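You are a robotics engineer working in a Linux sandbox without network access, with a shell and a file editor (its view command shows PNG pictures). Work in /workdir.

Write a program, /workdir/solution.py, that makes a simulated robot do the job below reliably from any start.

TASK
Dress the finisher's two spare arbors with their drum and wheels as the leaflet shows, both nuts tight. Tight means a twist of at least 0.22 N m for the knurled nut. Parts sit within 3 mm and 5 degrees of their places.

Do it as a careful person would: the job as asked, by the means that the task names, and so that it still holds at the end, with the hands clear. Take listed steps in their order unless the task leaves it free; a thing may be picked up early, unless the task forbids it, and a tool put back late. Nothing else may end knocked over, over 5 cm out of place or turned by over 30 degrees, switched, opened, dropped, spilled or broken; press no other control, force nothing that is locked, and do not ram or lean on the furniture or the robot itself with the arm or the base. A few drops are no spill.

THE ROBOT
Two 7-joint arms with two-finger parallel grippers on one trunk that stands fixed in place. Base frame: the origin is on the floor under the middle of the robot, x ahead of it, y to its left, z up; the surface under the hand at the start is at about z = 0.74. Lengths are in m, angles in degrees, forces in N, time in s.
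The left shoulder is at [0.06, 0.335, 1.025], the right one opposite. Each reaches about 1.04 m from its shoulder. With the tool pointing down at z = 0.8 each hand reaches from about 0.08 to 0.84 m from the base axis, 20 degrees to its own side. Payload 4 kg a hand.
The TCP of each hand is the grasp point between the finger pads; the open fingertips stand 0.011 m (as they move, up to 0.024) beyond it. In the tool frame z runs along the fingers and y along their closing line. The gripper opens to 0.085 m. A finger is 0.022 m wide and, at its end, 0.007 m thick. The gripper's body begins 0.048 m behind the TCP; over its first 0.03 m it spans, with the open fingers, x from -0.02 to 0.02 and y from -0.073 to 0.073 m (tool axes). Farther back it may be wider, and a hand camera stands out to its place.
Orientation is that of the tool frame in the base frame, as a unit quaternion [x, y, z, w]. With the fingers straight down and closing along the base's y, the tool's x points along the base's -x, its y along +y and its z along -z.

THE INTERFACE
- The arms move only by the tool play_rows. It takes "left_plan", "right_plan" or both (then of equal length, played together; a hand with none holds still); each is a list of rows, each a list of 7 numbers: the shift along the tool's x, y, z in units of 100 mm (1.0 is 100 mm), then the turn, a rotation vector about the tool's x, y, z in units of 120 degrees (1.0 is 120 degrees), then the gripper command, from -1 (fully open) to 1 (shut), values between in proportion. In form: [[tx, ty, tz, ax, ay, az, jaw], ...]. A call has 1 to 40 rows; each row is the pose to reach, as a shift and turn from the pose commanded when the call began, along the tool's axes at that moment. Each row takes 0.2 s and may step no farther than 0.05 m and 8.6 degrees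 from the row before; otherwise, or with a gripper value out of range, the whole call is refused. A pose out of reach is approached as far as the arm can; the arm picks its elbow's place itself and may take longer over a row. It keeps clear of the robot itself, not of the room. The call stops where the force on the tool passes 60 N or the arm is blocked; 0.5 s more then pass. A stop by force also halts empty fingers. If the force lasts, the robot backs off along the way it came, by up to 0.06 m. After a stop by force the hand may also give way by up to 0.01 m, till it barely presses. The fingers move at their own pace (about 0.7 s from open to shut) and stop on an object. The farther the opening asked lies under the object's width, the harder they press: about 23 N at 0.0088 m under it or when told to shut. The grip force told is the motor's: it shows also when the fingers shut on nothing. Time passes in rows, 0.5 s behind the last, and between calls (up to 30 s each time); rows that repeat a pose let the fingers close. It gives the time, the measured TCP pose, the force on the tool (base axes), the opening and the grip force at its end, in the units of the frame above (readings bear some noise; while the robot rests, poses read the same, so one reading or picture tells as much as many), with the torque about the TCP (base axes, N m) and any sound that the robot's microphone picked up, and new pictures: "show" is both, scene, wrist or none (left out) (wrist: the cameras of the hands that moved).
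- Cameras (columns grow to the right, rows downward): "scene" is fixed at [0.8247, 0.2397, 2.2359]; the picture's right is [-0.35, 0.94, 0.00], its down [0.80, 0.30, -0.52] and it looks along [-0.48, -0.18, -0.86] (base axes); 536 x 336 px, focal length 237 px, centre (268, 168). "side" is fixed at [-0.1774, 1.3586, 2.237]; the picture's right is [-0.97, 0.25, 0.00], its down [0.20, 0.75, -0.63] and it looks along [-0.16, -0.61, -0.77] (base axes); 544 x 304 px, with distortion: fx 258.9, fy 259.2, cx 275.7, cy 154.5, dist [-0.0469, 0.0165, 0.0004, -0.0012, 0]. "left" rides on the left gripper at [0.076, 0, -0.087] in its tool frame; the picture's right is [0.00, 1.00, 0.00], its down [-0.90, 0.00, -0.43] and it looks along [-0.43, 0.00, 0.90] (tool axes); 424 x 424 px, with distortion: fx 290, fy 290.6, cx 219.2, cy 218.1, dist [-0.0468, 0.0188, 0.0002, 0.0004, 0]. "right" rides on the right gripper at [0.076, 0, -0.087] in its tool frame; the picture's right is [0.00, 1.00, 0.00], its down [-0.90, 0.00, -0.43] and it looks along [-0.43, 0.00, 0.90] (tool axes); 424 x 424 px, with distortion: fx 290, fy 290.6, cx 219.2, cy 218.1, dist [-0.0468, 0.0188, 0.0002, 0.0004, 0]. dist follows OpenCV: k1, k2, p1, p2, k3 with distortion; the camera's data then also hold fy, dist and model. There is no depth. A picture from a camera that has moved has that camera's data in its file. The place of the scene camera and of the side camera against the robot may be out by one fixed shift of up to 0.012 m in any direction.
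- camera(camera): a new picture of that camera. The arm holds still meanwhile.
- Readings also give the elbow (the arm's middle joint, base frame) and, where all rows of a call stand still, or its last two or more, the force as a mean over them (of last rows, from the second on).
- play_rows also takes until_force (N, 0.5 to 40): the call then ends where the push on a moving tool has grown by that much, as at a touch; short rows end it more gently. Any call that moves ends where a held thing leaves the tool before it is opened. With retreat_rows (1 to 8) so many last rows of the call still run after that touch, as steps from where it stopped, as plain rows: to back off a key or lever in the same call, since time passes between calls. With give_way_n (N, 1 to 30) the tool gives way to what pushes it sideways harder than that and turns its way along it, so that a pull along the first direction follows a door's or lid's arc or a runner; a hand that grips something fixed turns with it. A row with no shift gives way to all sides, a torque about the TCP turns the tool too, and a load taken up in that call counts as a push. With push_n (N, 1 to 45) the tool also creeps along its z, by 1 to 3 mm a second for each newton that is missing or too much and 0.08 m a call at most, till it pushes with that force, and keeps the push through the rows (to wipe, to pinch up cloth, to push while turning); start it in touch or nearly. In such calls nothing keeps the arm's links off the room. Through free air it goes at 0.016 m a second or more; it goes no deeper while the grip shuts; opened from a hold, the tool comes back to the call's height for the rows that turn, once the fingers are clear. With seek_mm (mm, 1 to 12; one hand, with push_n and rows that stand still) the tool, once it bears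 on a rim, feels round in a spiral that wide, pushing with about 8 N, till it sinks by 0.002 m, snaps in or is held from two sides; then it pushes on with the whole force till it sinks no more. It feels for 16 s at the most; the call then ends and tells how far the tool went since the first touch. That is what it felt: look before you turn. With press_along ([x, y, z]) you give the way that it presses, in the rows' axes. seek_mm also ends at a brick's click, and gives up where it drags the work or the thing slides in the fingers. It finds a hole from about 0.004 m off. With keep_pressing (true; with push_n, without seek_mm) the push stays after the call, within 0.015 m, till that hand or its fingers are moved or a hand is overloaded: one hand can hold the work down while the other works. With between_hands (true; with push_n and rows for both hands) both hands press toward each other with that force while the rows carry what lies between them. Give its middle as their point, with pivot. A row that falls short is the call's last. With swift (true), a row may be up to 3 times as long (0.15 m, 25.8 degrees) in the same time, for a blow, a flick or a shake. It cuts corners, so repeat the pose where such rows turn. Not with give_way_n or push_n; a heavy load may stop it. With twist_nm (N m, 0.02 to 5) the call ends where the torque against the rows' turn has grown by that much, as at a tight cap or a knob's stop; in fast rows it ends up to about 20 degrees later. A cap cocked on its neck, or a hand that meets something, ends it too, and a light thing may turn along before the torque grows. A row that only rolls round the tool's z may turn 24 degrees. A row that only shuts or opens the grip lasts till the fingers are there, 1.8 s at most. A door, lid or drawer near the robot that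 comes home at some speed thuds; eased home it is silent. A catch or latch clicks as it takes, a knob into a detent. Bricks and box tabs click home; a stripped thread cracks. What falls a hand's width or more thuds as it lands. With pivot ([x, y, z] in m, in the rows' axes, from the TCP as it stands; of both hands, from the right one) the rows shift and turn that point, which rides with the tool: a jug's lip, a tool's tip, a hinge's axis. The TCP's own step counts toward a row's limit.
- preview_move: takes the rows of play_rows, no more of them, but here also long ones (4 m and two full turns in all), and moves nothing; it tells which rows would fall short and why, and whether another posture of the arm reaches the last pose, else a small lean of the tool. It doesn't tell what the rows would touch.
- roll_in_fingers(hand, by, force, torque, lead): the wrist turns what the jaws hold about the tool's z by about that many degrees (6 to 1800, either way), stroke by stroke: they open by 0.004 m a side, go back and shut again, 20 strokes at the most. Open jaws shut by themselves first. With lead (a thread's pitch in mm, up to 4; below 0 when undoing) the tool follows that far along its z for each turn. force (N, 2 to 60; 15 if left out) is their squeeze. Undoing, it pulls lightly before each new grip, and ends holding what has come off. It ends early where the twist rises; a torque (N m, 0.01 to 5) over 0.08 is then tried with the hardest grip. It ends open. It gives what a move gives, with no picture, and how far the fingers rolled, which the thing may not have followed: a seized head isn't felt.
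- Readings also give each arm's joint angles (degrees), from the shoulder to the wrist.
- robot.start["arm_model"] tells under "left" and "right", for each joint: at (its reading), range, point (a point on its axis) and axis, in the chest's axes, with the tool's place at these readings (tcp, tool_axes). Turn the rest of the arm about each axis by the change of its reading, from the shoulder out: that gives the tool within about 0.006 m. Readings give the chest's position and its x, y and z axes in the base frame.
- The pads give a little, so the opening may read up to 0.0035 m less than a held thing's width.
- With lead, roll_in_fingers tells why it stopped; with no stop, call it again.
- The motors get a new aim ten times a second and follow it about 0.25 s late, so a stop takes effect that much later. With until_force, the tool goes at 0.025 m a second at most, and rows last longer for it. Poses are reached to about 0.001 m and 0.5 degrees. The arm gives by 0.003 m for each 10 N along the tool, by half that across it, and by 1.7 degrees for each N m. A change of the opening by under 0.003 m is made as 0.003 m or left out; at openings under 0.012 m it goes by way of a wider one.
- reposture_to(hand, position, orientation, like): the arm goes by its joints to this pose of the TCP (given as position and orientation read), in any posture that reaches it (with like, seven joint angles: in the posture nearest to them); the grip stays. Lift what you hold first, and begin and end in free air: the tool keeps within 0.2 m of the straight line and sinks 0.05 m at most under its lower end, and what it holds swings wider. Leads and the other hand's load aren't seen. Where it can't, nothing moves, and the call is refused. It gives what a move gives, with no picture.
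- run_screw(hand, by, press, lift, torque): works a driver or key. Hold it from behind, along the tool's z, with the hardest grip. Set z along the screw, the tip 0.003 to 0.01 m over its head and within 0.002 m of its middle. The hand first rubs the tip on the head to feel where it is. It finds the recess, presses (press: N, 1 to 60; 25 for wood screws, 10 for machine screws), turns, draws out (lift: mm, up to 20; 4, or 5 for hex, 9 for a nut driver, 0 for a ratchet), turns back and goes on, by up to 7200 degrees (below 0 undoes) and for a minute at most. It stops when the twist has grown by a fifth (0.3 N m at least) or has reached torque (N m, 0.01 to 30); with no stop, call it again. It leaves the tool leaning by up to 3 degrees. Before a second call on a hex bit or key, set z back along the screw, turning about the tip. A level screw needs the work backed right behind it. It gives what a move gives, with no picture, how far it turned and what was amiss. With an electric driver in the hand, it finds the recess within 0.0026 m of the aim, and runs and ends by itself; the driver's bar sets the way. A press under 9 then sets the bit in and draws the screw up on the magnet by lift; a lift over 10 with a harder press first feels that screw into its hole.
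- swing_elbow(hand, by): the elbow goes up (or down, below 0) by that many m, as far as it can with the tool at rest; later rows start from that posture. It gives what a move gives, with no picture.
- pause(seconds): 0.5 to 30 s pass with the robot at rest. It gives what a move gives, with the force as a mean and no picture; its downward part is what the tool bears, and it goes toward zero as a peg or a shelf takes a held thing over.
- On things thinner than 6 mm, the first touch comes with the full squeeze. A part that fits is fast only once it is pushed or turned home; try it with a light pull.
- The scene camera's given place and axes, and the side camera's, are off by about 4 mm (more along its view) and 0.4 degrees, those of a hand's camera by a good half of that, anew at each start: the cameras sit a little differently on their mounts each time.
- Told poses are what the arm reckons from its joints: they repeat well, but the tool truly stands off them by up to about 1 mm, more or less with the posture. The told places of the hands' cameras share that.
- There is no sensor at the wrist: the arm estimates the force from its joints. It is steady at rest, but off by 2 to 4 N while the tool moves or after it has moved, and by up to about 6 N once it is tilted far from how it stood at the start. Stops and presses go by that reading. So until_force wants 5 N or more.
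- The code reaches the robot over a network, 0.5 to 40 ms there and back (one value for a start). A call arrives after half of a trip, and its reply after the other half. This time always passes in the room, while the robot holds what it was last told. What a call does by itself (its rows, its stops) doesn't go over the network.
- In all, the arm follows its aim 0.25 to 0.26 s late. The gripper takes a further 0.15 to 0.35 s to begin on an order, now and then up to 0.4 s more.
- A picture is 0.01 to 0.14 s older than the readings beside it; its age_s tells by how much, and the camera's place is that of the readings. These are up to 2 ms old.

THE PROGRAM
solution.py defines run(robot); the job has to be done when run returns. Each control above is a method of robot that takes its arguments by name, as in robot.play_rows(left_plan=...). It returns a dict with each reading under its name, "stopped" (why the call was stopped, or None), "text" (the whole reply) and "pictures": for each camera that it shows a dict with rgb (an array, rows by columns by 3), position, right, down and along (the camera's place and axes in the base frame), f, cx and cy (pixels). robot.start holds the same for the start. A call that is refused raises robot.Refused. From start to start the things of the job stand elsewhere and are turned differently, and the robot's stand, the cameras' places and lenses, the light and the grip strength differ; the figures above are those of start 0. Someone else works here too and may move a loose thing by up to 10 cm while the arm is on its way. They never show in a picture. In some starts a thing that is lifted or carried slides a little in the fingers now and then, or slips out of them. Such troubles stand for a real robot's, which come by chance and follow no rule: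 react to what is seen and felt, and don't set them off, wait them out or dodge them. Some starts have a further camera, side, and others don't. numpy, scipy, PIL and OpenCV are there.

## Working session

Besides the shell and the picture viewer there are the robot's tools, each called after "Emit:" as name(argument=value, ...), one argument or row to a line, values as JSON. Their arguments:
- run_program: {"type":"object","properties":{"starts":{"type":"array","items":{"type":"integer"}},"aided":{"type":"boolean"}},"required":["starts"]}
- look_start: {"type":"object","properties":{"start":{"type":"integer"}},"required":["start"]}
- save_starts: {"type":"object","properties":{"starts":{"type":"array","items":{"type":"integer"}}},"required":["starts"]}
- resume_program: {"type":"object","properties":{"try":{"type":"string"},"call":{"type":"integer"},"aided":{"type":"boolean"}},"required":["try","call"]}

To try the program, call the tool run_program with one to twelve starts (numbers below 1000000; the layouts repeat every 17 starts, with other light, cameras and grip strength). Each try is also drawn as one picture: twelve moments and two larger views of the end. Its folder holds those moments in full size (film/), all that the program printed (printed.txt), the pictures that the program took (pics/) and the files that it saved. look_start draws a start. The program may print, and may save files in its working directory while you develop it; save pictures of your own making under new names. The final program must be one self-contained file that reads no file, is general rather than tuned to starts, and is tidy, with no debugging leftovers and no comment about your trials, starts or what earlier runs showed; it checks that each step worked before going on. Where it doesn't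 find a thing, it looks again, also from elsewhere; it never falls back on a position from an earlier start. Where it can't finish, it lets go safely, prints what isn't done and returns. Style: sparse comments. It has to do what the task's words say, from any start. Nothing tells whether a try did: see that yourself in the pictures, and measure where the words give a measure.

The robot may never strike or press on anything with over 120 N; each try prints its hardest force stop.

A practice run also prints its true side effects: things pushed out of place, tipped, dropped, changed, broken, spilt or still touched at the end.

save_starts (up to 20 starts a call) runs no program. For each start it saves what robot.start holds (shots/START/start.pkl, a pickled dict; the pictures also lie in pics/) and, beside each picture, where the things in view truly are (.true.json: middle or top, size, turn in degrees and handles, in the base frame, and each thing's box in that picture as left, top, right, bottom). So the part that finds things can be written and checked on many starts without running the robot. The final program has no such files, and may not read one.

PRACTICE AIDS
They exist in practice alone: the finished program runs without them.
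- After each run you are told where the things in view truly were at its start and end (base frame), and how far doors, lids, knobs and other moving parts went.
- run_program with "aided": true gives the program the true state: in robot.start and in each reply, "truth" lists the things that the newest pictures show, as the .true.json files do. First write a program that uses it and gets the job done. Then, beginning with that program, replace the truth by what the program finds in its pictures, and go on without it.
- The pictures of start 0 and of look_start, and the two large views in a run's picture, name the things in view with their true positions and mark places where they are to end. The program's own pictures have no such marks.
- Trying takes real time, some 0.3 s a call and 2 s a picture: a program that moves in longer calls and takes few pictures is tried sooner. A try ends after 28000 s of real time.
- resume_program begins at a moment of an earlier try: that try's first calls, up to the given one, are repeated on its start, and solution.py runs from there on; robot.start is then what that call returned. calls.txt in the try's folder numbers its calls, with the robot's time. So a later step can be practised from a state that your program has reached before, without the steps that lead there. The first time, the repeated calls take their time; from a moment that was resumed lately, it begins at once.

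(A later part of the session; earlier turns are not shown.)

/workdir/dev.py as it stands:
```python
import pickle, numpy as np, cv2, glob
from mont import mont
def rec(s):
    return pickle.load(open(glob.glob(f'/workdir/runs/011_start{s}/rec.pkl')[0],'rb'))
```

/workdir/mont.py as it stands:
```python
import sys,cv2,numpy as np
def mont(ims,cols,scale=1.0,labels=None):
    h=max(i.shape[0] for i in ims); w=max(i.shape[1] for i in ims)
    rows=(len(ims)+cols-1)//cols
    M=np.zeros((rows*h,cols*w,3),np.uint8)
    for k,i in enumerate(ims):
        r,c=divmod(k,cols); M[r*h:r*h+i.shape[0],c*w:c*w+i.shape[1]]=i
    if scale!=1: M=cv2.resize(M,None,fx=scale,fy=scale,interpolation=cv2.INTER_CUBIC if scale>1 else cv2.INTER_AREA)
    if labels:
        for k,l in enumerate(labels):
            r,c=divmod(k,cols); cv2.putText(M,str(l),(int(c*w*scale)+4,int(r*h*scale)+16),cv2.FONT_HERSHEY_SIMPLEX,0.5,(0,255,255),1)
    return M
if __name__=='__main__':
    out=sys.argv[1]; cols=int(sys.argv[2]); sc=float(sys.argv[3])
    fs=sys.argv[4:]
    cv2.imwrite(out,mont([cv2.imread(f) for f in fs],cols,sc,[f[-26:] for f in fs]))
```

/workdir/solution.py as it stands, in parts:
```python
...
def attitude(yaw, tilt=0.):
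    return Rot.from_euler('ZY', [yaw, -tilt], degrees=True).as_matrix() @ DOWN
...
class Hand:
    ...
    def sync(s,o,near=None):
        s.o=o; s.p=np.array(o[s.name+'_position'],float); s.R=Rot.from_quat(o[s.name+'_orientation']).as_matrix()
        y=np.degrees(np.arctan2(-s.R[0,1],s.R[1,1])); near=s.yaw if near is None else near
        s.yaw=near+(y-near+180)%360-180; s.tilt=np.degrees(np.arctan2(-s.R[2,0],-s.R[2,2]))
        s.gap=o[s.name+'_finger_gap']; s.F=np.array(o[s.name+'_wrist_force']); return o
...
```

View /workdir/v/a.png

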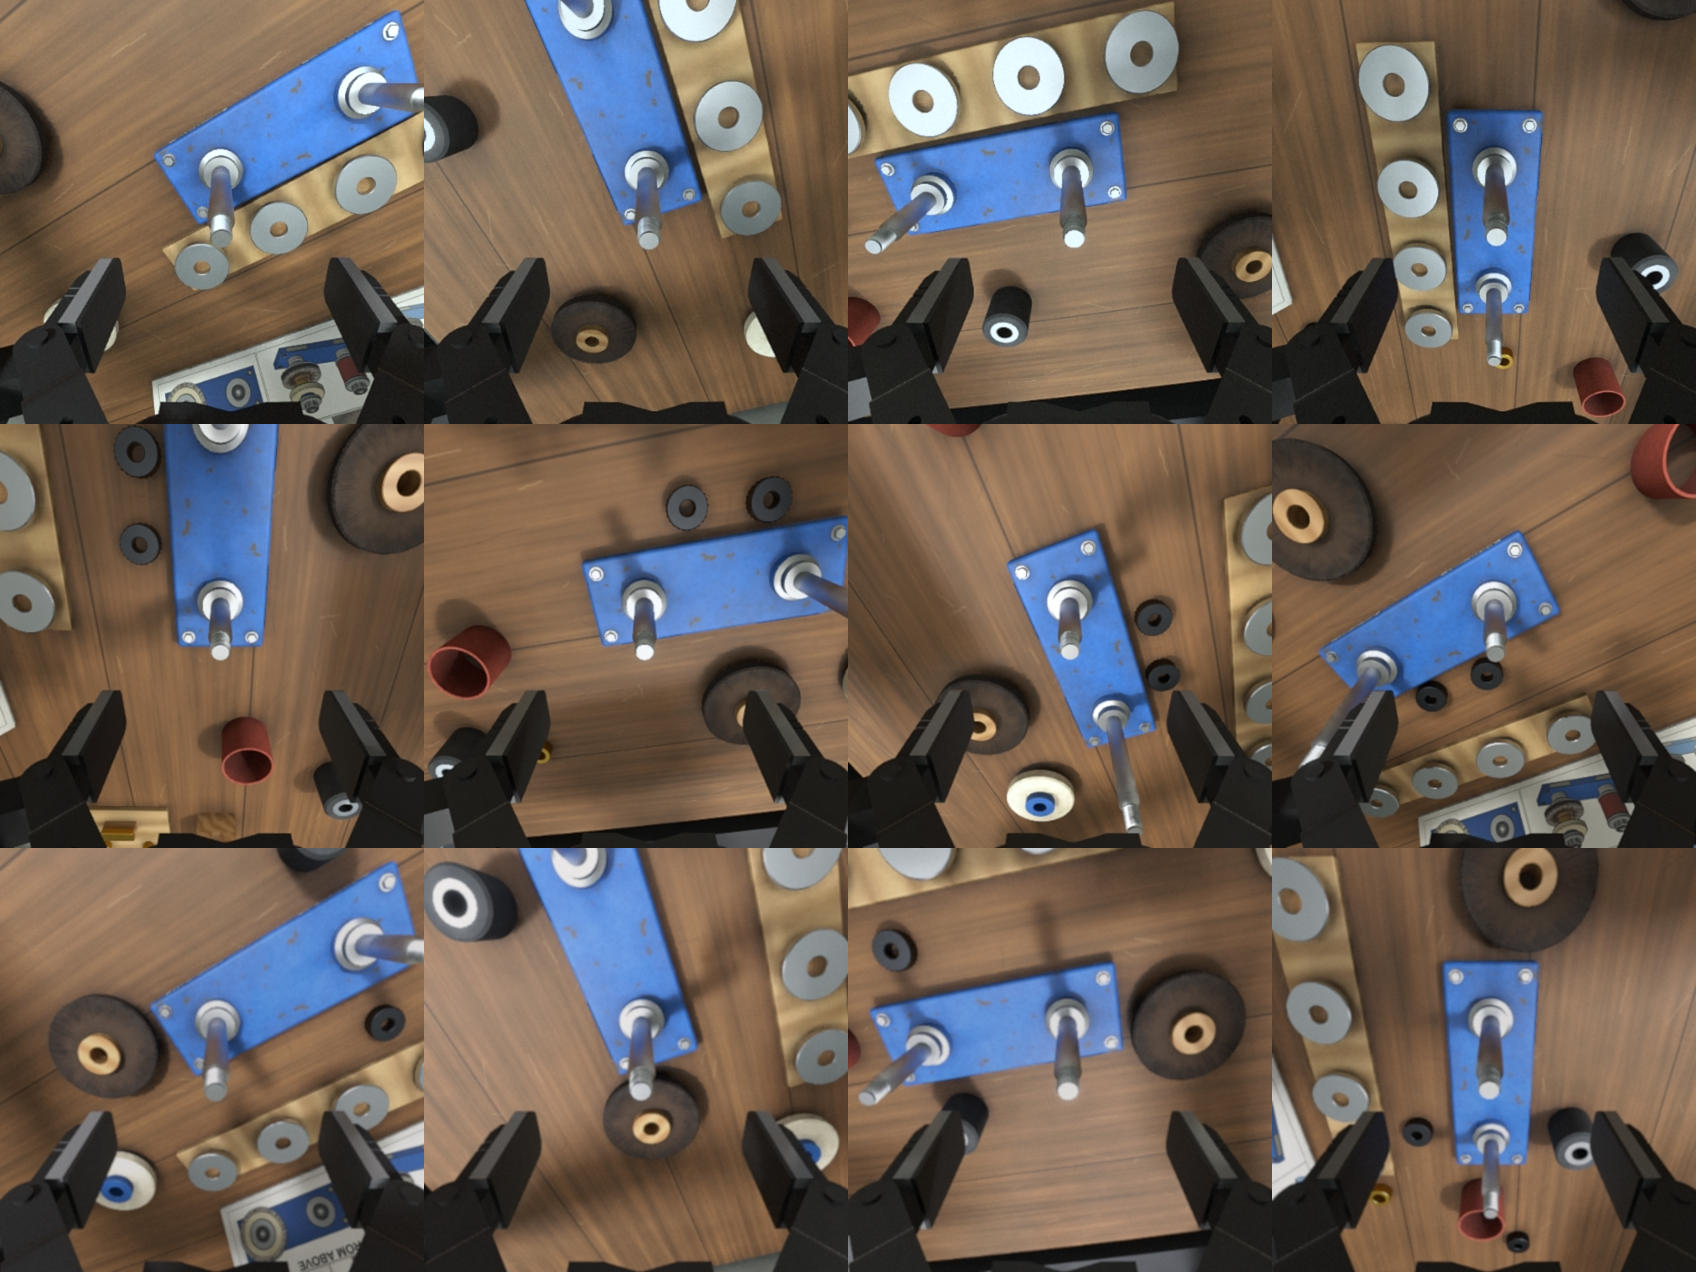

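```bash
mkdir -p /workdir/src && cd /workdir
cat > src/a_head.py <<'EOF'
"""Dress the finisher's two spare arbors as the leaflet shows and tighten both nuts."""
from dataclasses import dataclass
from itertools import product

import cv2
import numpy as np
from scipy import ndimage
from scipy.spatial.transform import Rotation

TABLE = 0.74
PLATE_TOP = 0.755
PLATE_SIZE = (0.225, 0.082)
PUCK_TOP = 0.756
COLLAR_TOP = 0.776
ARBOR_SPACING = 0.13
UP = np.array([0.0, 0.0, 1.0])


@dataclass(frozen=True)
class Shape:
    """A turned part: cylinders (radius, bottom, top) and further circles (radius, height)."""
    name: str
    solids: tuple
    circles: tuple = ()
    grip_width: float = 0.0
    grip_height: float = 0.0

    @property
    def height(self):
        return max(s[2] for s in self.solids)

    @property
    def radius(self):
        return max(s[0] for s in self.solids)


def wheel(name, radius, height):
    solids = ((radius, height / 2 - 0.006, height / 2 + 0.006), (0.0187, 0, height))
    return Shape(name, solids, ((0.0087, height),), 0.037, height / 2 + 0.008)


def spindle(name, tip):
    top = tip - TABLE
    return Shape(name, ((0.020, 0.015, 0.025), (0.015, 0.025, 0.036), (0.008, 0.036, top - 0.019),
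                        (0.005, top - 0.019, top)))


FLANGE = Shape('flange', ((0.029, 0, 0.008),), ((0.009, 0.008),), 0.058, -0.0015)
DRUM = Shape('rubber drum', ((0.025, 0, 0.046), (0.022, 0.046, 0.05)),
             ((0.015, 0.05), (0.009, 0.05)), 0.05, 0.025)
SLEEVE = Shape('sanding sleeve', ((0.0277, 0, 0.049),), ((0.0253, 0.049),), 0.056, 0.025)
BRUSH = wheel('brush wheel', 0.052, 0.034)
FELT = wheel('felt wheel', 0.044, 0.032)
SPACER = Shape('brass spacer', ((0.014, 0, 0.014),), ((0.0085, 0.014),), 0.028, 0.003)
NUT = Shape('knurled nut', ((0.017, 0, 0.014),), ((0.0055, 0.014),), 0.034, 0.003)
SHORT = spindle('sanding arbor', 0.859)
TALL = spindle('polishing arbor', 0.889)
PARTS = (FLANGE, DRUM, SLEEVE, BRUSH, FELT, SPACER, NUT)

# The leaflet's steps: the part, its arbor and the height of its underside when seated.
STEPS = ((FLANGE, SHORT, 0.776), (FLANGE, TALL, 0.776), (DRUM, SHORT, 0.784), (SLEEVE, SHORT, 0.784),
         (BRUSH, TALL, 0.784), (SPACER, TALL, 0.818), (FELT, TALL, 0.832),
         (FLANGE, SHORT, 0.834), (FLANGE, TALL, 0.864), (NUT, SHORT, 0.842), (NUT, TALL, 0.872))


def norm(v):
    return np.linalg.norm(v, axis=-1)


def unit(v):
    return v / np.maximum(norm(v)[..., None], 1e-12)


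def fingertip(gap):
    """How far the fingertips stand beyond the TCP at this opening."""
    return 0.011 + 0.053 * (np.sqrt(1 - (gap / 0.114 - 0.089) ** 2) - 0.754)


def hand_boxes(gap):
    """The hand as boxes (low corner, high corner) in the tool frame; the fingers come first."""
    t, y = fingertip(gap), gap / 2
    finger = [((-0.011, y, t - 0.038), (0.011, y + 0.007, t)),
              ((-0.011, y, t - 0.045), (0.011, y + 0.014, t - 0.005)),
              ((-0.02, y - 0.008, t - 0.075), (0.02, y + 0.028, t - 0.036))]
    mirrored = [((a[0], -b[1], a[2]), (b[0], -a[1], b[2])) for a, b in finger]
    body = [((-0.02, -0.075, -0.1), (0.02, 0.075, -0.048)),
            ((-0.04, -0.04, -0.2), (0.04, 0.04, -0.095)),
            ((-0.057, -0.02, -0.125), (0.098, 0.02, -0.082)),
            ((-0.05, -0.05, -0.36), (0.05, 0.05, -0.16))]
    return np.array(finger + mirrored + body)


EOF
cat > src/b_vision.py <<'EOF'
# ---------------------------------------------------------------- pictures

class View:
    """A hand camera's picture; mount is the camera's error (shift, turn) in its own axes."""

    def __init__(self, picture, position, attitude, gap, mount):
        self.rgb = cv2.GaussianBlur(np.asarray(picture['rgb'], np.float32), (0, 0), 0.7)
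        self.told_axes = np.array([picture[k] for k in ('right', 'down', 'along')], float)
        self.told_eye = np.array(picture['position'], float)
        self.focal = np.array([picture['f'], picture.get('fy', picture['f'])], float)
        self.centre = np.array([picture['cx'], picture['cy']], float)
        self.dist = np.array(picture.get('dist', np.zeros(5)), float)
        self.remount(mount)
        self.open = np.ones(self.rgb.shape[:2], np.uint8)
        for box in hand_boxes(gap)[:7]:
            corners = np.array(list(product(*box.T))) @ attitude.T + position
            hull = cv2.convexHull(self.project(corners).round().astype(np.int32))
            cv2.fillConvexPoly(self.open, hull, 0)
        self.open = cv2.erode(self.open, np.ones((7, 7), np.uint8), borderValue=0).astype(np.float32)
        self.wood = self.table_colour()

    def remount(self, mount):
        self.axes = Rotation.from_rotvec(mount[3:]).as_matrix() @ self.told_axes
        self.eye = self.told_eye + mount[:3] @ self.told_axes

    def project(self, points):
        q = (points - self.eye) @ self.axes.T
        depth = np.maximum(q[..., 2], 0.005)
        x, y = q[..., 0] / depth, q[..., 1] / depth
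        k1, k2, p1, p2, k3 = self.dist
        r2 = np.minimum(x * x + y * y, 2.0)
        g = 1 + r2 * (k1 + r2 * (k2 + r2 * k3))
        bent = np.stack([x * g + 2 * p1 * x * y + p2 * (r2 + 2 * x * x),
                         y * g + 2 * p2 * x * y + p1 * (r2 + 2 * y * y)], -1)
        return bent * self.focal + self.centre

    def sees(self, points):
        return sample(self.open, self.project(points)) > 0.99

    def colours(self, points):
        return sample(self.rgb, self.project(points))

    def table_colour(self):
        pixels = self.rgb[::3, ::3][self.open[::3, ::3] > 0] + 1
        tint = tint_of(pixels)
        warm = (tint[:, 0] > 0.08) & (tint[:, 1] > 0.05)
        return np.median(pixels[warm] if warm.sum() > 200 else pixels, axis=0)


def sample(image, uv):
    flat = uv.reshape(-1, 2).astype(np.float32)
    count = len(flat)
    padded = np.zeros((count // 1024 + 1, 1024, 2), np.float32)
    padded.reshape(-1, 2)[:count] = flat
    values = cv2.remap(image, padded, None, cv2.INTER_LINEAR, borderMode=cv2.BORDER_REPLICATE)
    return values.reshape(-1, *image.shape[2:])[:count].reshape(uv.shape[:-1] + image.shape[2:])


def tint_of(rgb):
    """Log ratios red to green and green to blue, which shadows leave alone."""
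    logs = np.log(rgb + 4.0)
    return logs[..., :2] - logs[..., 1:]


def plane(xs, ys, z):
    x, y = np.meshgrid(xs, ys, indexing='ij')
    return np.stack([x, y, np.full_like(x, z)], -1)


def ring(radius, z, count):
    a = (np.arange(count) + 0.5) * 2 * np.pi / count
    return np.stack([radius * np.cos(a), radius * np.sin(a), np.full(count, z)], -1)


def hidden(points, eye, cylinders, margin):
    """Which points lie behind upright cylinders (x, y, radius, bottom, top) as seen from the eye."""
    out = np.zeros(len(points), bool)
    ray = eye - points
    rise = np.where(np.abs(ray[:, 2]) < 1e-9, 1e-9, ray[:, 2])
    for x, y, radius, bottom, top in cylinders:
        start = points[:, :2] - (x, y)
        ends = (np.array([[bottom - margin], [top + margin]]) - points[:, 2]) / rise
        first, last = np.maximum(ends.min(0), 0), np.minimum(ends.max(0), 1)
        nearest = -(start * ray[:, :2]).sum(1) / np.maximum((ray[:, :2] ** 2).sum(1), 1e-12)
        t = np.clip(nearest, first, last)
        out |= (first < last) & (norm(start + t[:, None] * ray[:, :2]) < radius + margin)
    return out


@dataclass(eq=False)
class Thing:
    """A shape at a place: base is the middle of its underside, axes its frame."""
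    shape: Shape
    base: np.ndarray
    axes: np.ndarray = None
    score: float = 0.0

    def __post_init__(self):
        self.base = np.array(self.base, float)
        self.axes = np.eye(3) if self.axes is None else self.axes

    @property
    def xy(self):
        return self.base[:2]

    @property
    def middle(self):
        return self.base + self.axes[:, 2] * self.shape.height / 2

    @property
    def lean(self):
        return np.degrees(np.arccos(np.clip(abs(self.axes[2, 2]), 0, 1)))

    def moved(self, shift, turn=(0, 0, 0)):
        axes = Rotation.from_rotvec(turn).as_matrix() @ self.axes
        return Thing(self.shape, self.middle + shift - axes[:, 2] * self.shape.height / 2, axes)

    def cylinders(self):
        if self.lean > 20:
            reach = np.hypot(self.shape.radius, self.shape.height / 2)
            return [(*self.middle[:2], reach, TABLE, self.middle[2] + self.shape.radius)]
        return [(*self.xy, r, self.base[2] + a, self.base[2] + b) for r, a, b in self.shape.solids]

    def place(self, local):
        return local @ self.axes.T + self.base

    def outline(self, view, others=()):
        """The edges that a view should show: points and tangents, in the thing's own frame."""
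        eye = (view.eye - self.base) @ self.axes
        rims = [(r, z) for r, a, b in self.shape.solids for z in (a, b)]
        points, tangents = [], []
        for radius, z in rims + list(self.shape.circles):
            circle = ring(radius, z, int(16 + 1400 * radius))
            points.append(circle)
            tangents.append(np.cross(UP, circle) / radius)
        for radius, a, b in self.shape.solids:
            if norm(eye[:2]) > radius * 1.2:
                z = np.arange(a + 0.002, b - 0.001, 0.003)
                for side in (-1, 1):
                    angle = np.arctan2(eye[1], eye[0]) + side * np.arccos(radius / norm(eye[:2]))
                    points.append(np.outer(z, UP) + (radius * np.cos(angle), radius * np.sin(angle), 0))
                    tangents.append(np.outer(z * 0 + 1, UP))
        points, tangents = np.vstack(points), np.vstack(tangents)
        own = ~hidden(points, eye, [(0, 0, *s) for s in self.shape.solids], -0.0001)
        points, tangents = points[own], tangents[own]
        shown = view.sees(self.place(points)) & ~hidden(self.place(points), view.eye, others, 0.001)
        return points[shown], tangents[shown], shown.mean()


def edge_frames(view, thing, points, tangents):
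    uv = view.project(thing.place(points))
    along = unit(view.project(thing.place(points + 0.0003 * tangents)) - uv)
    return uv, along[:, ::-1] * (1, -1), along


def edge_strength(view, uv, across, along, offsets):
    """Relative contrast across and along each edge, at offsets (pixels) from it."""
    at = uv[:, None] + offsets[None, :, None] * across[:, None]
    level = sample(view.rgb, at).mean(-1) + 25
    return [norm(sample(view.rgb, at + 0.7 * d[:, None]) - sample(view.rgb, at - 0.7 * d[:, None])) / level
            for d in (across, along)]


def match(views, thing, others=()):
    """How well the edges of the pictures bear a thing out (0 to 1), and the share of it in view."""
    marks, shares = [], []
    for view in views:
        points, tangents, share = thing.outline(view, others)
        shares.append(share)
        if len(points):
            across, along = edge_strength(view, *edge_frames(view, thing, points, tangents),
                                          np.array([-0.6, 0, 0.6]))
            marks.append(((across ** 2 - along ** 2) / (across ** 2 + along ** 2 + 0.012)).mean(1))
    return (np.concatenate(marks).mean() if marks else 0.0), max(shares, default=0.0)


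def fit(sightings, spread, others=(), windows=(6, 4, 2.5, 2)):
    """Least squares on edges. sightings(x) yields (view, thing) for parameters x near zero."""
    spread = np.asarray(spread, float)
    x = np.zeros(len(spread))
    for window in windows:
        offsets = np.arange(-window, window + 0.1, 0.25)
        edges = []
        for view, thing in sightings(x):
            points, tangents, _ = thing.outline(view, others)
            uv, across, along = edge_frames(view, thing, points, tangents)
            strength, sideways = edge_strength(view, uv, across, along, offsets)
            merit = (strength - 0.5 * sideways) * np.exp(-0.7 * (offsets / window) ** 2)
            merit[:, 1:-1][(strength[:, 1:-1] < strength[:, :-2]) | (strength[:, 1:-1] < strength[:, 2:])] = 0
            merit[:, [0, -1]] = 0
            best, peak = merit.argmax(1), merit.max(1)
            edges.append((points, uv + offsets[best, None] * across, across, peak / (peak + 0.15)))

        def misses(x):
            return np.concatenate([((view.project(thing.place(points)) - found) * across).sum(1)
                                   for (view, thing), (points, found, across, _) in zip(sightings(x), edges)])

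        weight = np.concatenate([e[3] for e in edges])
        miss = misses(x)
        slope = np.stack([misses(x + 0.1 * step) - miss for step in np.diag(spread)], 1) / 0.1
        change = np.zeros(len(x))
        for _ in range(4):
            w = 0.3 * weight / (1 + ((miss + slope @ change) / (0.25 * window)) ** 2)
            change = -np.linalg.solve(slope.T * w @ slope + np.eye(len(x)), slope.T * w @ miss + x / spread)
        x = x + change * spread
    return x


def refine(views, thing, others=(), spread=(0.004, 0.004), **options):
    """The thing moved onto the edges in the views; spread is for x, y, z and the two leans."""
    def at(x):
        x = np.pad(x, (0, 6 - len(x)))
        return thing.moved(x[:3], x[3:])

    best = at(fit(lambda x: ((view, at(x)) for view in views), spread, others, **options))
    best.score = match(views, best, others)[0]
    return best


def face_tint(view, thing, radius, z, others=()):
    """Tint and log brightness, against the table's, of a ring on a thing."""
    points = thing.place(ring(radius, z, 32))
    shown = view.sees(points) & ~hidden(points, view.eye, others, 0.001)
    colour = np.median(view.colours(points[shown] if shown.any() else points), axis=0)
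    return (*(tint_of(colour) - tint_of(view.wood)), np.log((colour.mean() + 4) / (view.wood.mean() + 4)))


def round_marks(view, xs, ys, z, radii):
    """For each place on a level grid, how much like circles of these radii the picture is there."""
    grid = plane(xs, ys, z)
    cell = xs[1] - xs[0]
    image, shown = view.colours(grid), view.sees(grid)
    level = image.mean(-1, keepdims=True) + 25
    gx, gy = (ndimage.sobel(image, axis, mode='nearest') / (16 * level) if False else
              cv2.Sobel(image, cv2.CV_32F, axis, 1 - axis) / (6 * level) for axis in (0, 1))
    power = ((gx ** 2 + gy ** 2).sum(-1) + 0.012) / np.maximum(shown, 1e-6)
    tensor = (gx ** 2 - gy ** 2).sum(-1) / power, 2 * (gx * gy).sum(-1) / power
    offsets = np.arange(-int(max(radii) / cell) - 2, int(max(radii) / cell) + 3)
    dx, dy = np.meshgrid(offsets, offsets, indexing='ij')
    angle = 2 * np.arctan2(dy, dx)
    bands = [np.clip(1.2 - np.abs(np.hypot(dx, dy) - r / cell), 0, 1) for r in radii]
    kernel = sum(band / band.sum() for band in bands)
    return sum(cv2.filter2D(t.astype(np.float32), -1, (kernel * wave(angle)).astype(np.float32))
               for t, wave in zip(tensor, (np.cos, np.sin)))


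def candidates(view, shape, z, box, count):
    """Likely places of an upright part whose underside is at z, within box (x0, x1, y0, y1)."""
    xs, ys = np.arange(box[0], box[1], 0.0015), np.arange(box[2], box[3], 0.0015)
    levels = {}
    for radius, height in [(r, top) for r, _, top in shape.solids] + list(shape.circles):
        levels.setdefault(height, []).append(radius)
    marks = sum(round_marks(view, xs, ys, z + height, radii) for height, radii in levels.items())
    marks /= sum(len(radii) for radii in levels.values())
    i, j = np.nonzero((marks == ndimage.maximum_filter(marks, 9)) & (marks > 0.2))
    return [Thing(shape, (xs[i[k]], ys[j[k]], z), score=marks[i[k], j[k]])
            for k in np.argsort(-marks[i, j])[:count]]


EOF
sed -i 's/ndimage.sobel(image, axis, mode=.nearest.) \/ (16 \* level) if False else$//' src/b_vision.py
python3 - <<'EOF'
s=open('/workdir/src/b_vision.py').read()
s=s.replace("gx, gy = (\n              cv2.Sobel","gx, gy = (cv2.Sobel")
open('/workdir/src/b_vision.py','w').write(s)
EOF
cat > build.sh <<'EOF'
#!/bin/bash
cd /workdir; cat src/[a-y]_*.py > sol.py
if [ "$1" = dev ]; then cat sol.py src/z_dev.py > solution.py; elif [ "$1" = final ]; then cp sol.py solution.py; fi
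EOF
chmod +x build.sh; ./build.sh
cat >> dev.py <<'EOF'
from sol import *
import sol, json, time
np.set_printoptions(precision=4,suppress=True,linewidth=200)
def views(s,tag):
    out=[]
    for t,p,tr,o in rec(s):
        if t==tag:
            for h,c in p.items():
                v=View(c,np.array(o[h+'_position']),Rotation.from_quat(o[h+'_orientation']).as_matrix(),o[h+'_finger_gap'],np.zeros(6)); v.hand=h; v.o=o; v.truth=tr; out.append(v)
    return out
NAMES={'steel flange':FLANGE,'rubber drum':DRUM,'sanding sleeve':SLEEVE,'brush wheel':BRUSH,'felt wheel':FELT,'brass spacer':SPACER,'knurled nut':NUT}
def truth(vs):
    T={}
    for v in vs:
        for t in v.truth:
            if t['name'] in NAMES: T[(t['name'],round(t['centre'][0],2),round(t['centre'][1],2))]=Thing(NAMES[t['name']],(*t['centre'][:2],t['foot_top_z'][0]))
    return list(T.values())
def draw(v,things=(),others=(),ctr=None,half=212,sc=1,mask=False,col=(0,255,0)):
    u=np.array([212,212.]) if ctr is None else v.project(np.array(ctr,float))
    M=np.array([[sc,0,sc*(half-u[0])],[0,sc,sc*(half-u[1])]])
    im=v.rgb[...,::-1].copy()
    if mask: im[v.open==0]=im[v.open==0]*0.8+(0,0,70)
    im=np.clip(cv2.warpAffine(im,M,(int(2*half*sc),)*2,flags=cv2.INTER_CUBIC),0,255).astype(np.uint8)
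    for t in things:
        p=t.outline(v,others)[0]
        for q in v.project(t.place(p))@M[:,:2].T+M[:,2]: cv2.circle(im,(int(q[0]*16),int(q[1]*16)),10,col,-1,cv2.LINE_AA,4)
    return im
EOF
cat > t1.py <<'EOF'
from dev import *
import collections
stat=collections.defaultdict(list)
for s in range(17,26):
    vs=views(s,'survey'); T=truth(vs); t0=time.time()
    for v in vs:
        box=(v.eye[0]-0.3,v.eye[0]+0.3,v.eye[1]-0.32,v.eye[1]+0.32)
        for sh in PARTS:
            for c in candidates(v,sh,PUCK_TOP if sh is FLANGE else TABLE,box,6):
                r=refine([v],c,windows=(2,1.5)); share=match([v],r)[1]
                d=min([norm(t.xy-r.xy) for t in T if t.shape is sh]+[9])
                rr=(sh.solids[-1][0]+sh.circles[0][0])/2
                stat[sh.name,d<0.008].append((c.score,r.score,share,d*1000,*face_tint(v,r,rr,sh.height),s,*r.xy))
    print(s,time.time()-t0,vs[0].wood,vs[3].wood)
pickle.dump(stat,open('v/stat.pkl','wb'))
np.set_printoptions(precision=2)
for k in sorted(stat):
    a=np.array(stat[k]); print(k,len(a)); 
    if k[1]: a=a[a[:,2]>0.8]; print('  min',a.min(0)[:7],'\n  med',np.median(a,0)[:7],'\n  max',a.max(0)[:7])
    else: print(a[np.argsort(-a[:,1])[:3]])
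EOF
python3 t1.py
```

```text
17 4.815149545669556 [188.1353 139.1172  97.8171] [116.3276  91.3703  67.8604]
18 3.9938623905181885 [161.3705 122.0416  87.1965] [139.5855 100.0993  70.633 ]
19 4.215077638626099 [146.6052 111.096   78.8703] [152.4809 115.2169  80.3016]
20 4.364361047744751 [124.5562  93.8505  68.2576] [125.44    96.0656  70.5434]
21 4.492698431015015 [141.2429 102.9885  73.2929] [96.338  71.5381 50.3391]
22 4.215003252029419 [134.5714 107.0402  83.5762] [108.4933  84.2528  62.4593]
23 4.141217470169067 [147.9067 118.7395  92.9531] [85.2059 64.2251 48.1052]
24 4.23012900352478 [137.4269 100.3227  66.5858] [116.1463  85.0618  55.1977]
25 4.0600903034210205 [147.2715 113.4741  83.0773] [122.6307  94.0632  69.0405]
('brass spacer', np.False_) 298
[[  0.78   0.7    1.   305.24  -0.27  -0.32   0.71  25.     0.59   0.16]
 [  0.75   0.69   1.   252.1   -0.25  -0.28   0.79  22.     0.46  -0.02]
 [  0.76   0.69   1.   196.3   -0.32  -0.34   0.83  21.     0.46   0.32]]
('brass spacer', np.True_) 26
  min [ 0.72  0.67  0.9   0.6  -0.26 -0.04 -0.1 ] 
  med [ 0.91  0.86  1.    2.92 -0.06  0.51  0.26] 
  max [ 0.97  0.94  1.    6.24 -0.03  0.61  0.68]
('brush wheel', np.False_) 302
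[[  0.68   0.57   0.9  152.68  -0.6   -0.69   0.45  20.     0.43  -0.18]
 [  0.66   0.51   1.   292.04  -0.6   -0.7    0.35  18.     0.65  -0.34]
 [  0.67   0.5    1.   289.39  -0.78  -0.79   0.15  18.     0.64  -0.34]]
('brush wheel', np.True_) 20
  min [ 0.77  0.72  0.82  0.59 -0.15 -0.08  0.15] 
  med [ 0.85  0.82  1.    2.74 -0.08 -0.01  0.56] 
  max [ 0.91  0.9   1.    5.72 -0.03  0.1   0.92]
('felt wheel', np.False_) 306
[[  0.27   0.63   0.47 398.35  -0.29  -0.34   0.57  17.     0.61  -0.02]
 [  0.65   0.49   1.   228.55  -0.07   0.     0.52  17.     0.48  -0.34]
 [  0.28   0.48   0.61 391.89  -0.3   -0.38   0.74  24.     0.56  -0.03]]
('felt wheel', np.True_) 18
  min [ 0.76  0.88  0.83  0.23 -0.85 -0.81 -0.09] 
  med [ 0.91  0.92  1.    2.7  -0.71 -0.76  0.22] 
  max [ 0.94  0.94  1.    4.9  -0.6  -0.69  0.45]
('flange', np.False_) 192
[[  0.54   0.66   1.   134.75   0.24  -0.16  -0.57  21.     0.59   0.21]
 [  0.68   0.66   1.     9.12  -0.31  -0.29   0.19  21.     0.68   0.02]
 [  0.55   0.64   1.   231.8    0.26  -0.17  -0.57  19.     0.53  -0.2 ]]
('flange', np.True_) 132
  min [ 0.53  0.49  0.81  0.37 -0.33 -0.41  0.18] 
  med [ 0.79  0.73  1.    3.19 -0.31 -0.3   0.41] 
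  max [ 0.95  0.94  1.    7.29 -0.26 -0.27  1.08]
('knurled nut', np.False_) 269
[[  0.97   0.93   1.   272.98  -0.29  -0.35   0.66  24.     0.48  -0.16]
 [  0.9    0.9    1.   174.76  -0.25  -0.3    0.64  23.     0.47  -0.03]
 [  0.85   0.86   1.   290.83  -0.28  -0.33   0.68  18.     0.43   0.18]]
('knurled nut', np.True_) 55
  min [ 0.4   0.35  0.83  0.61 -0.34 -0.39 -1.14] 
  med [ 0.73  0.75  1.    3.31 -0.3  -0.34 -0.47] 
  max [ 0.9   0.87  1.    7.26 -0.22 -0.3   0.47]
('rubber drum', np.False_) 307
[[  0.49   0.55   1.   154.45   0.11  -0.1   -1.25  21.     0.58   0.21]
 [  0.48   0.54   1.   135.69   0.02  -0.18  -0.62  20.     0.52   0.24]
 [  0.42   0.52   1.   140.05   0.63  -0.06  -1.56  20.     0.53   0.24]]
('rubber drum', np.True_) 17
  min [ 0.71  0.64  1.    0.65 -0.31 -0.34 -0.34] 
  med [ 0.77  0.7   1.    3.11 -0.29 -0.32 -0.07] 
  max [ 0.8   0.79  1.    4.32 -0.27 -0.31  0.06]
('sanding sleeve', np.False_) 302
[[  0.88   0.87   1.   212.16  -0.26  -0.27   0.36  23.     0.71  -0.08]
 [  0.91   0.82   1.   428.41  -0.22  -0.23   0.43  22.     0.7   -0.3 ]
 [  0.89   0.82   1.   159.28  -0.24  -0.23   0.61  23.     0.71   0.01]]
('sanding sleeve', np.True_) 22
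  min [ 0.57  0.61  0.82  0.31  0.23 -0.18 -0.54] 
  med [ 0.8   0.74  1.    2.73  0.28 -0.14 -0.02] 
  max [ 0.83  0.8   1.    5.58  0.46 -0.1   0.1 ]
```

```bash
cd /workdir && cat > t2.py <<'EOF'
from dev import *
def bare(v):
    rgb=cv2.GaussianBlur(v.rgb,(0,0),1.2)
    off=tint_of(rgb)-tint_of(v.wood)
    alike=(np.abs(off[...,0])<0.085)&(np.abs(off[...,1])<0.13)&(v.open>0)
    light=np.log(rgb.mean(-1)+4)
    usual=cv2.GaussianBlur(light*alike,(0,0),30)/(cv2.GaussianBlur(alike*1.0,(0,0),30)+1e-6)
    return ndimage.binary_opening(alike&(light<usual+0.25),iterations=2)
ims=[]
for s in (17,21,23,24):
    vs=views(s,'survey')
    for k in (0,1,3,5):
        v=vs[k]; im=draw(v,mask=True); m=bare(v); im[m]=im[m]*0.6+(0,90,0); ims.append(im)
cv2.imwrite('v/a.png',mont(ims,4,0.85))
EOF
python3 t2.py
```

```text
(no output)
```

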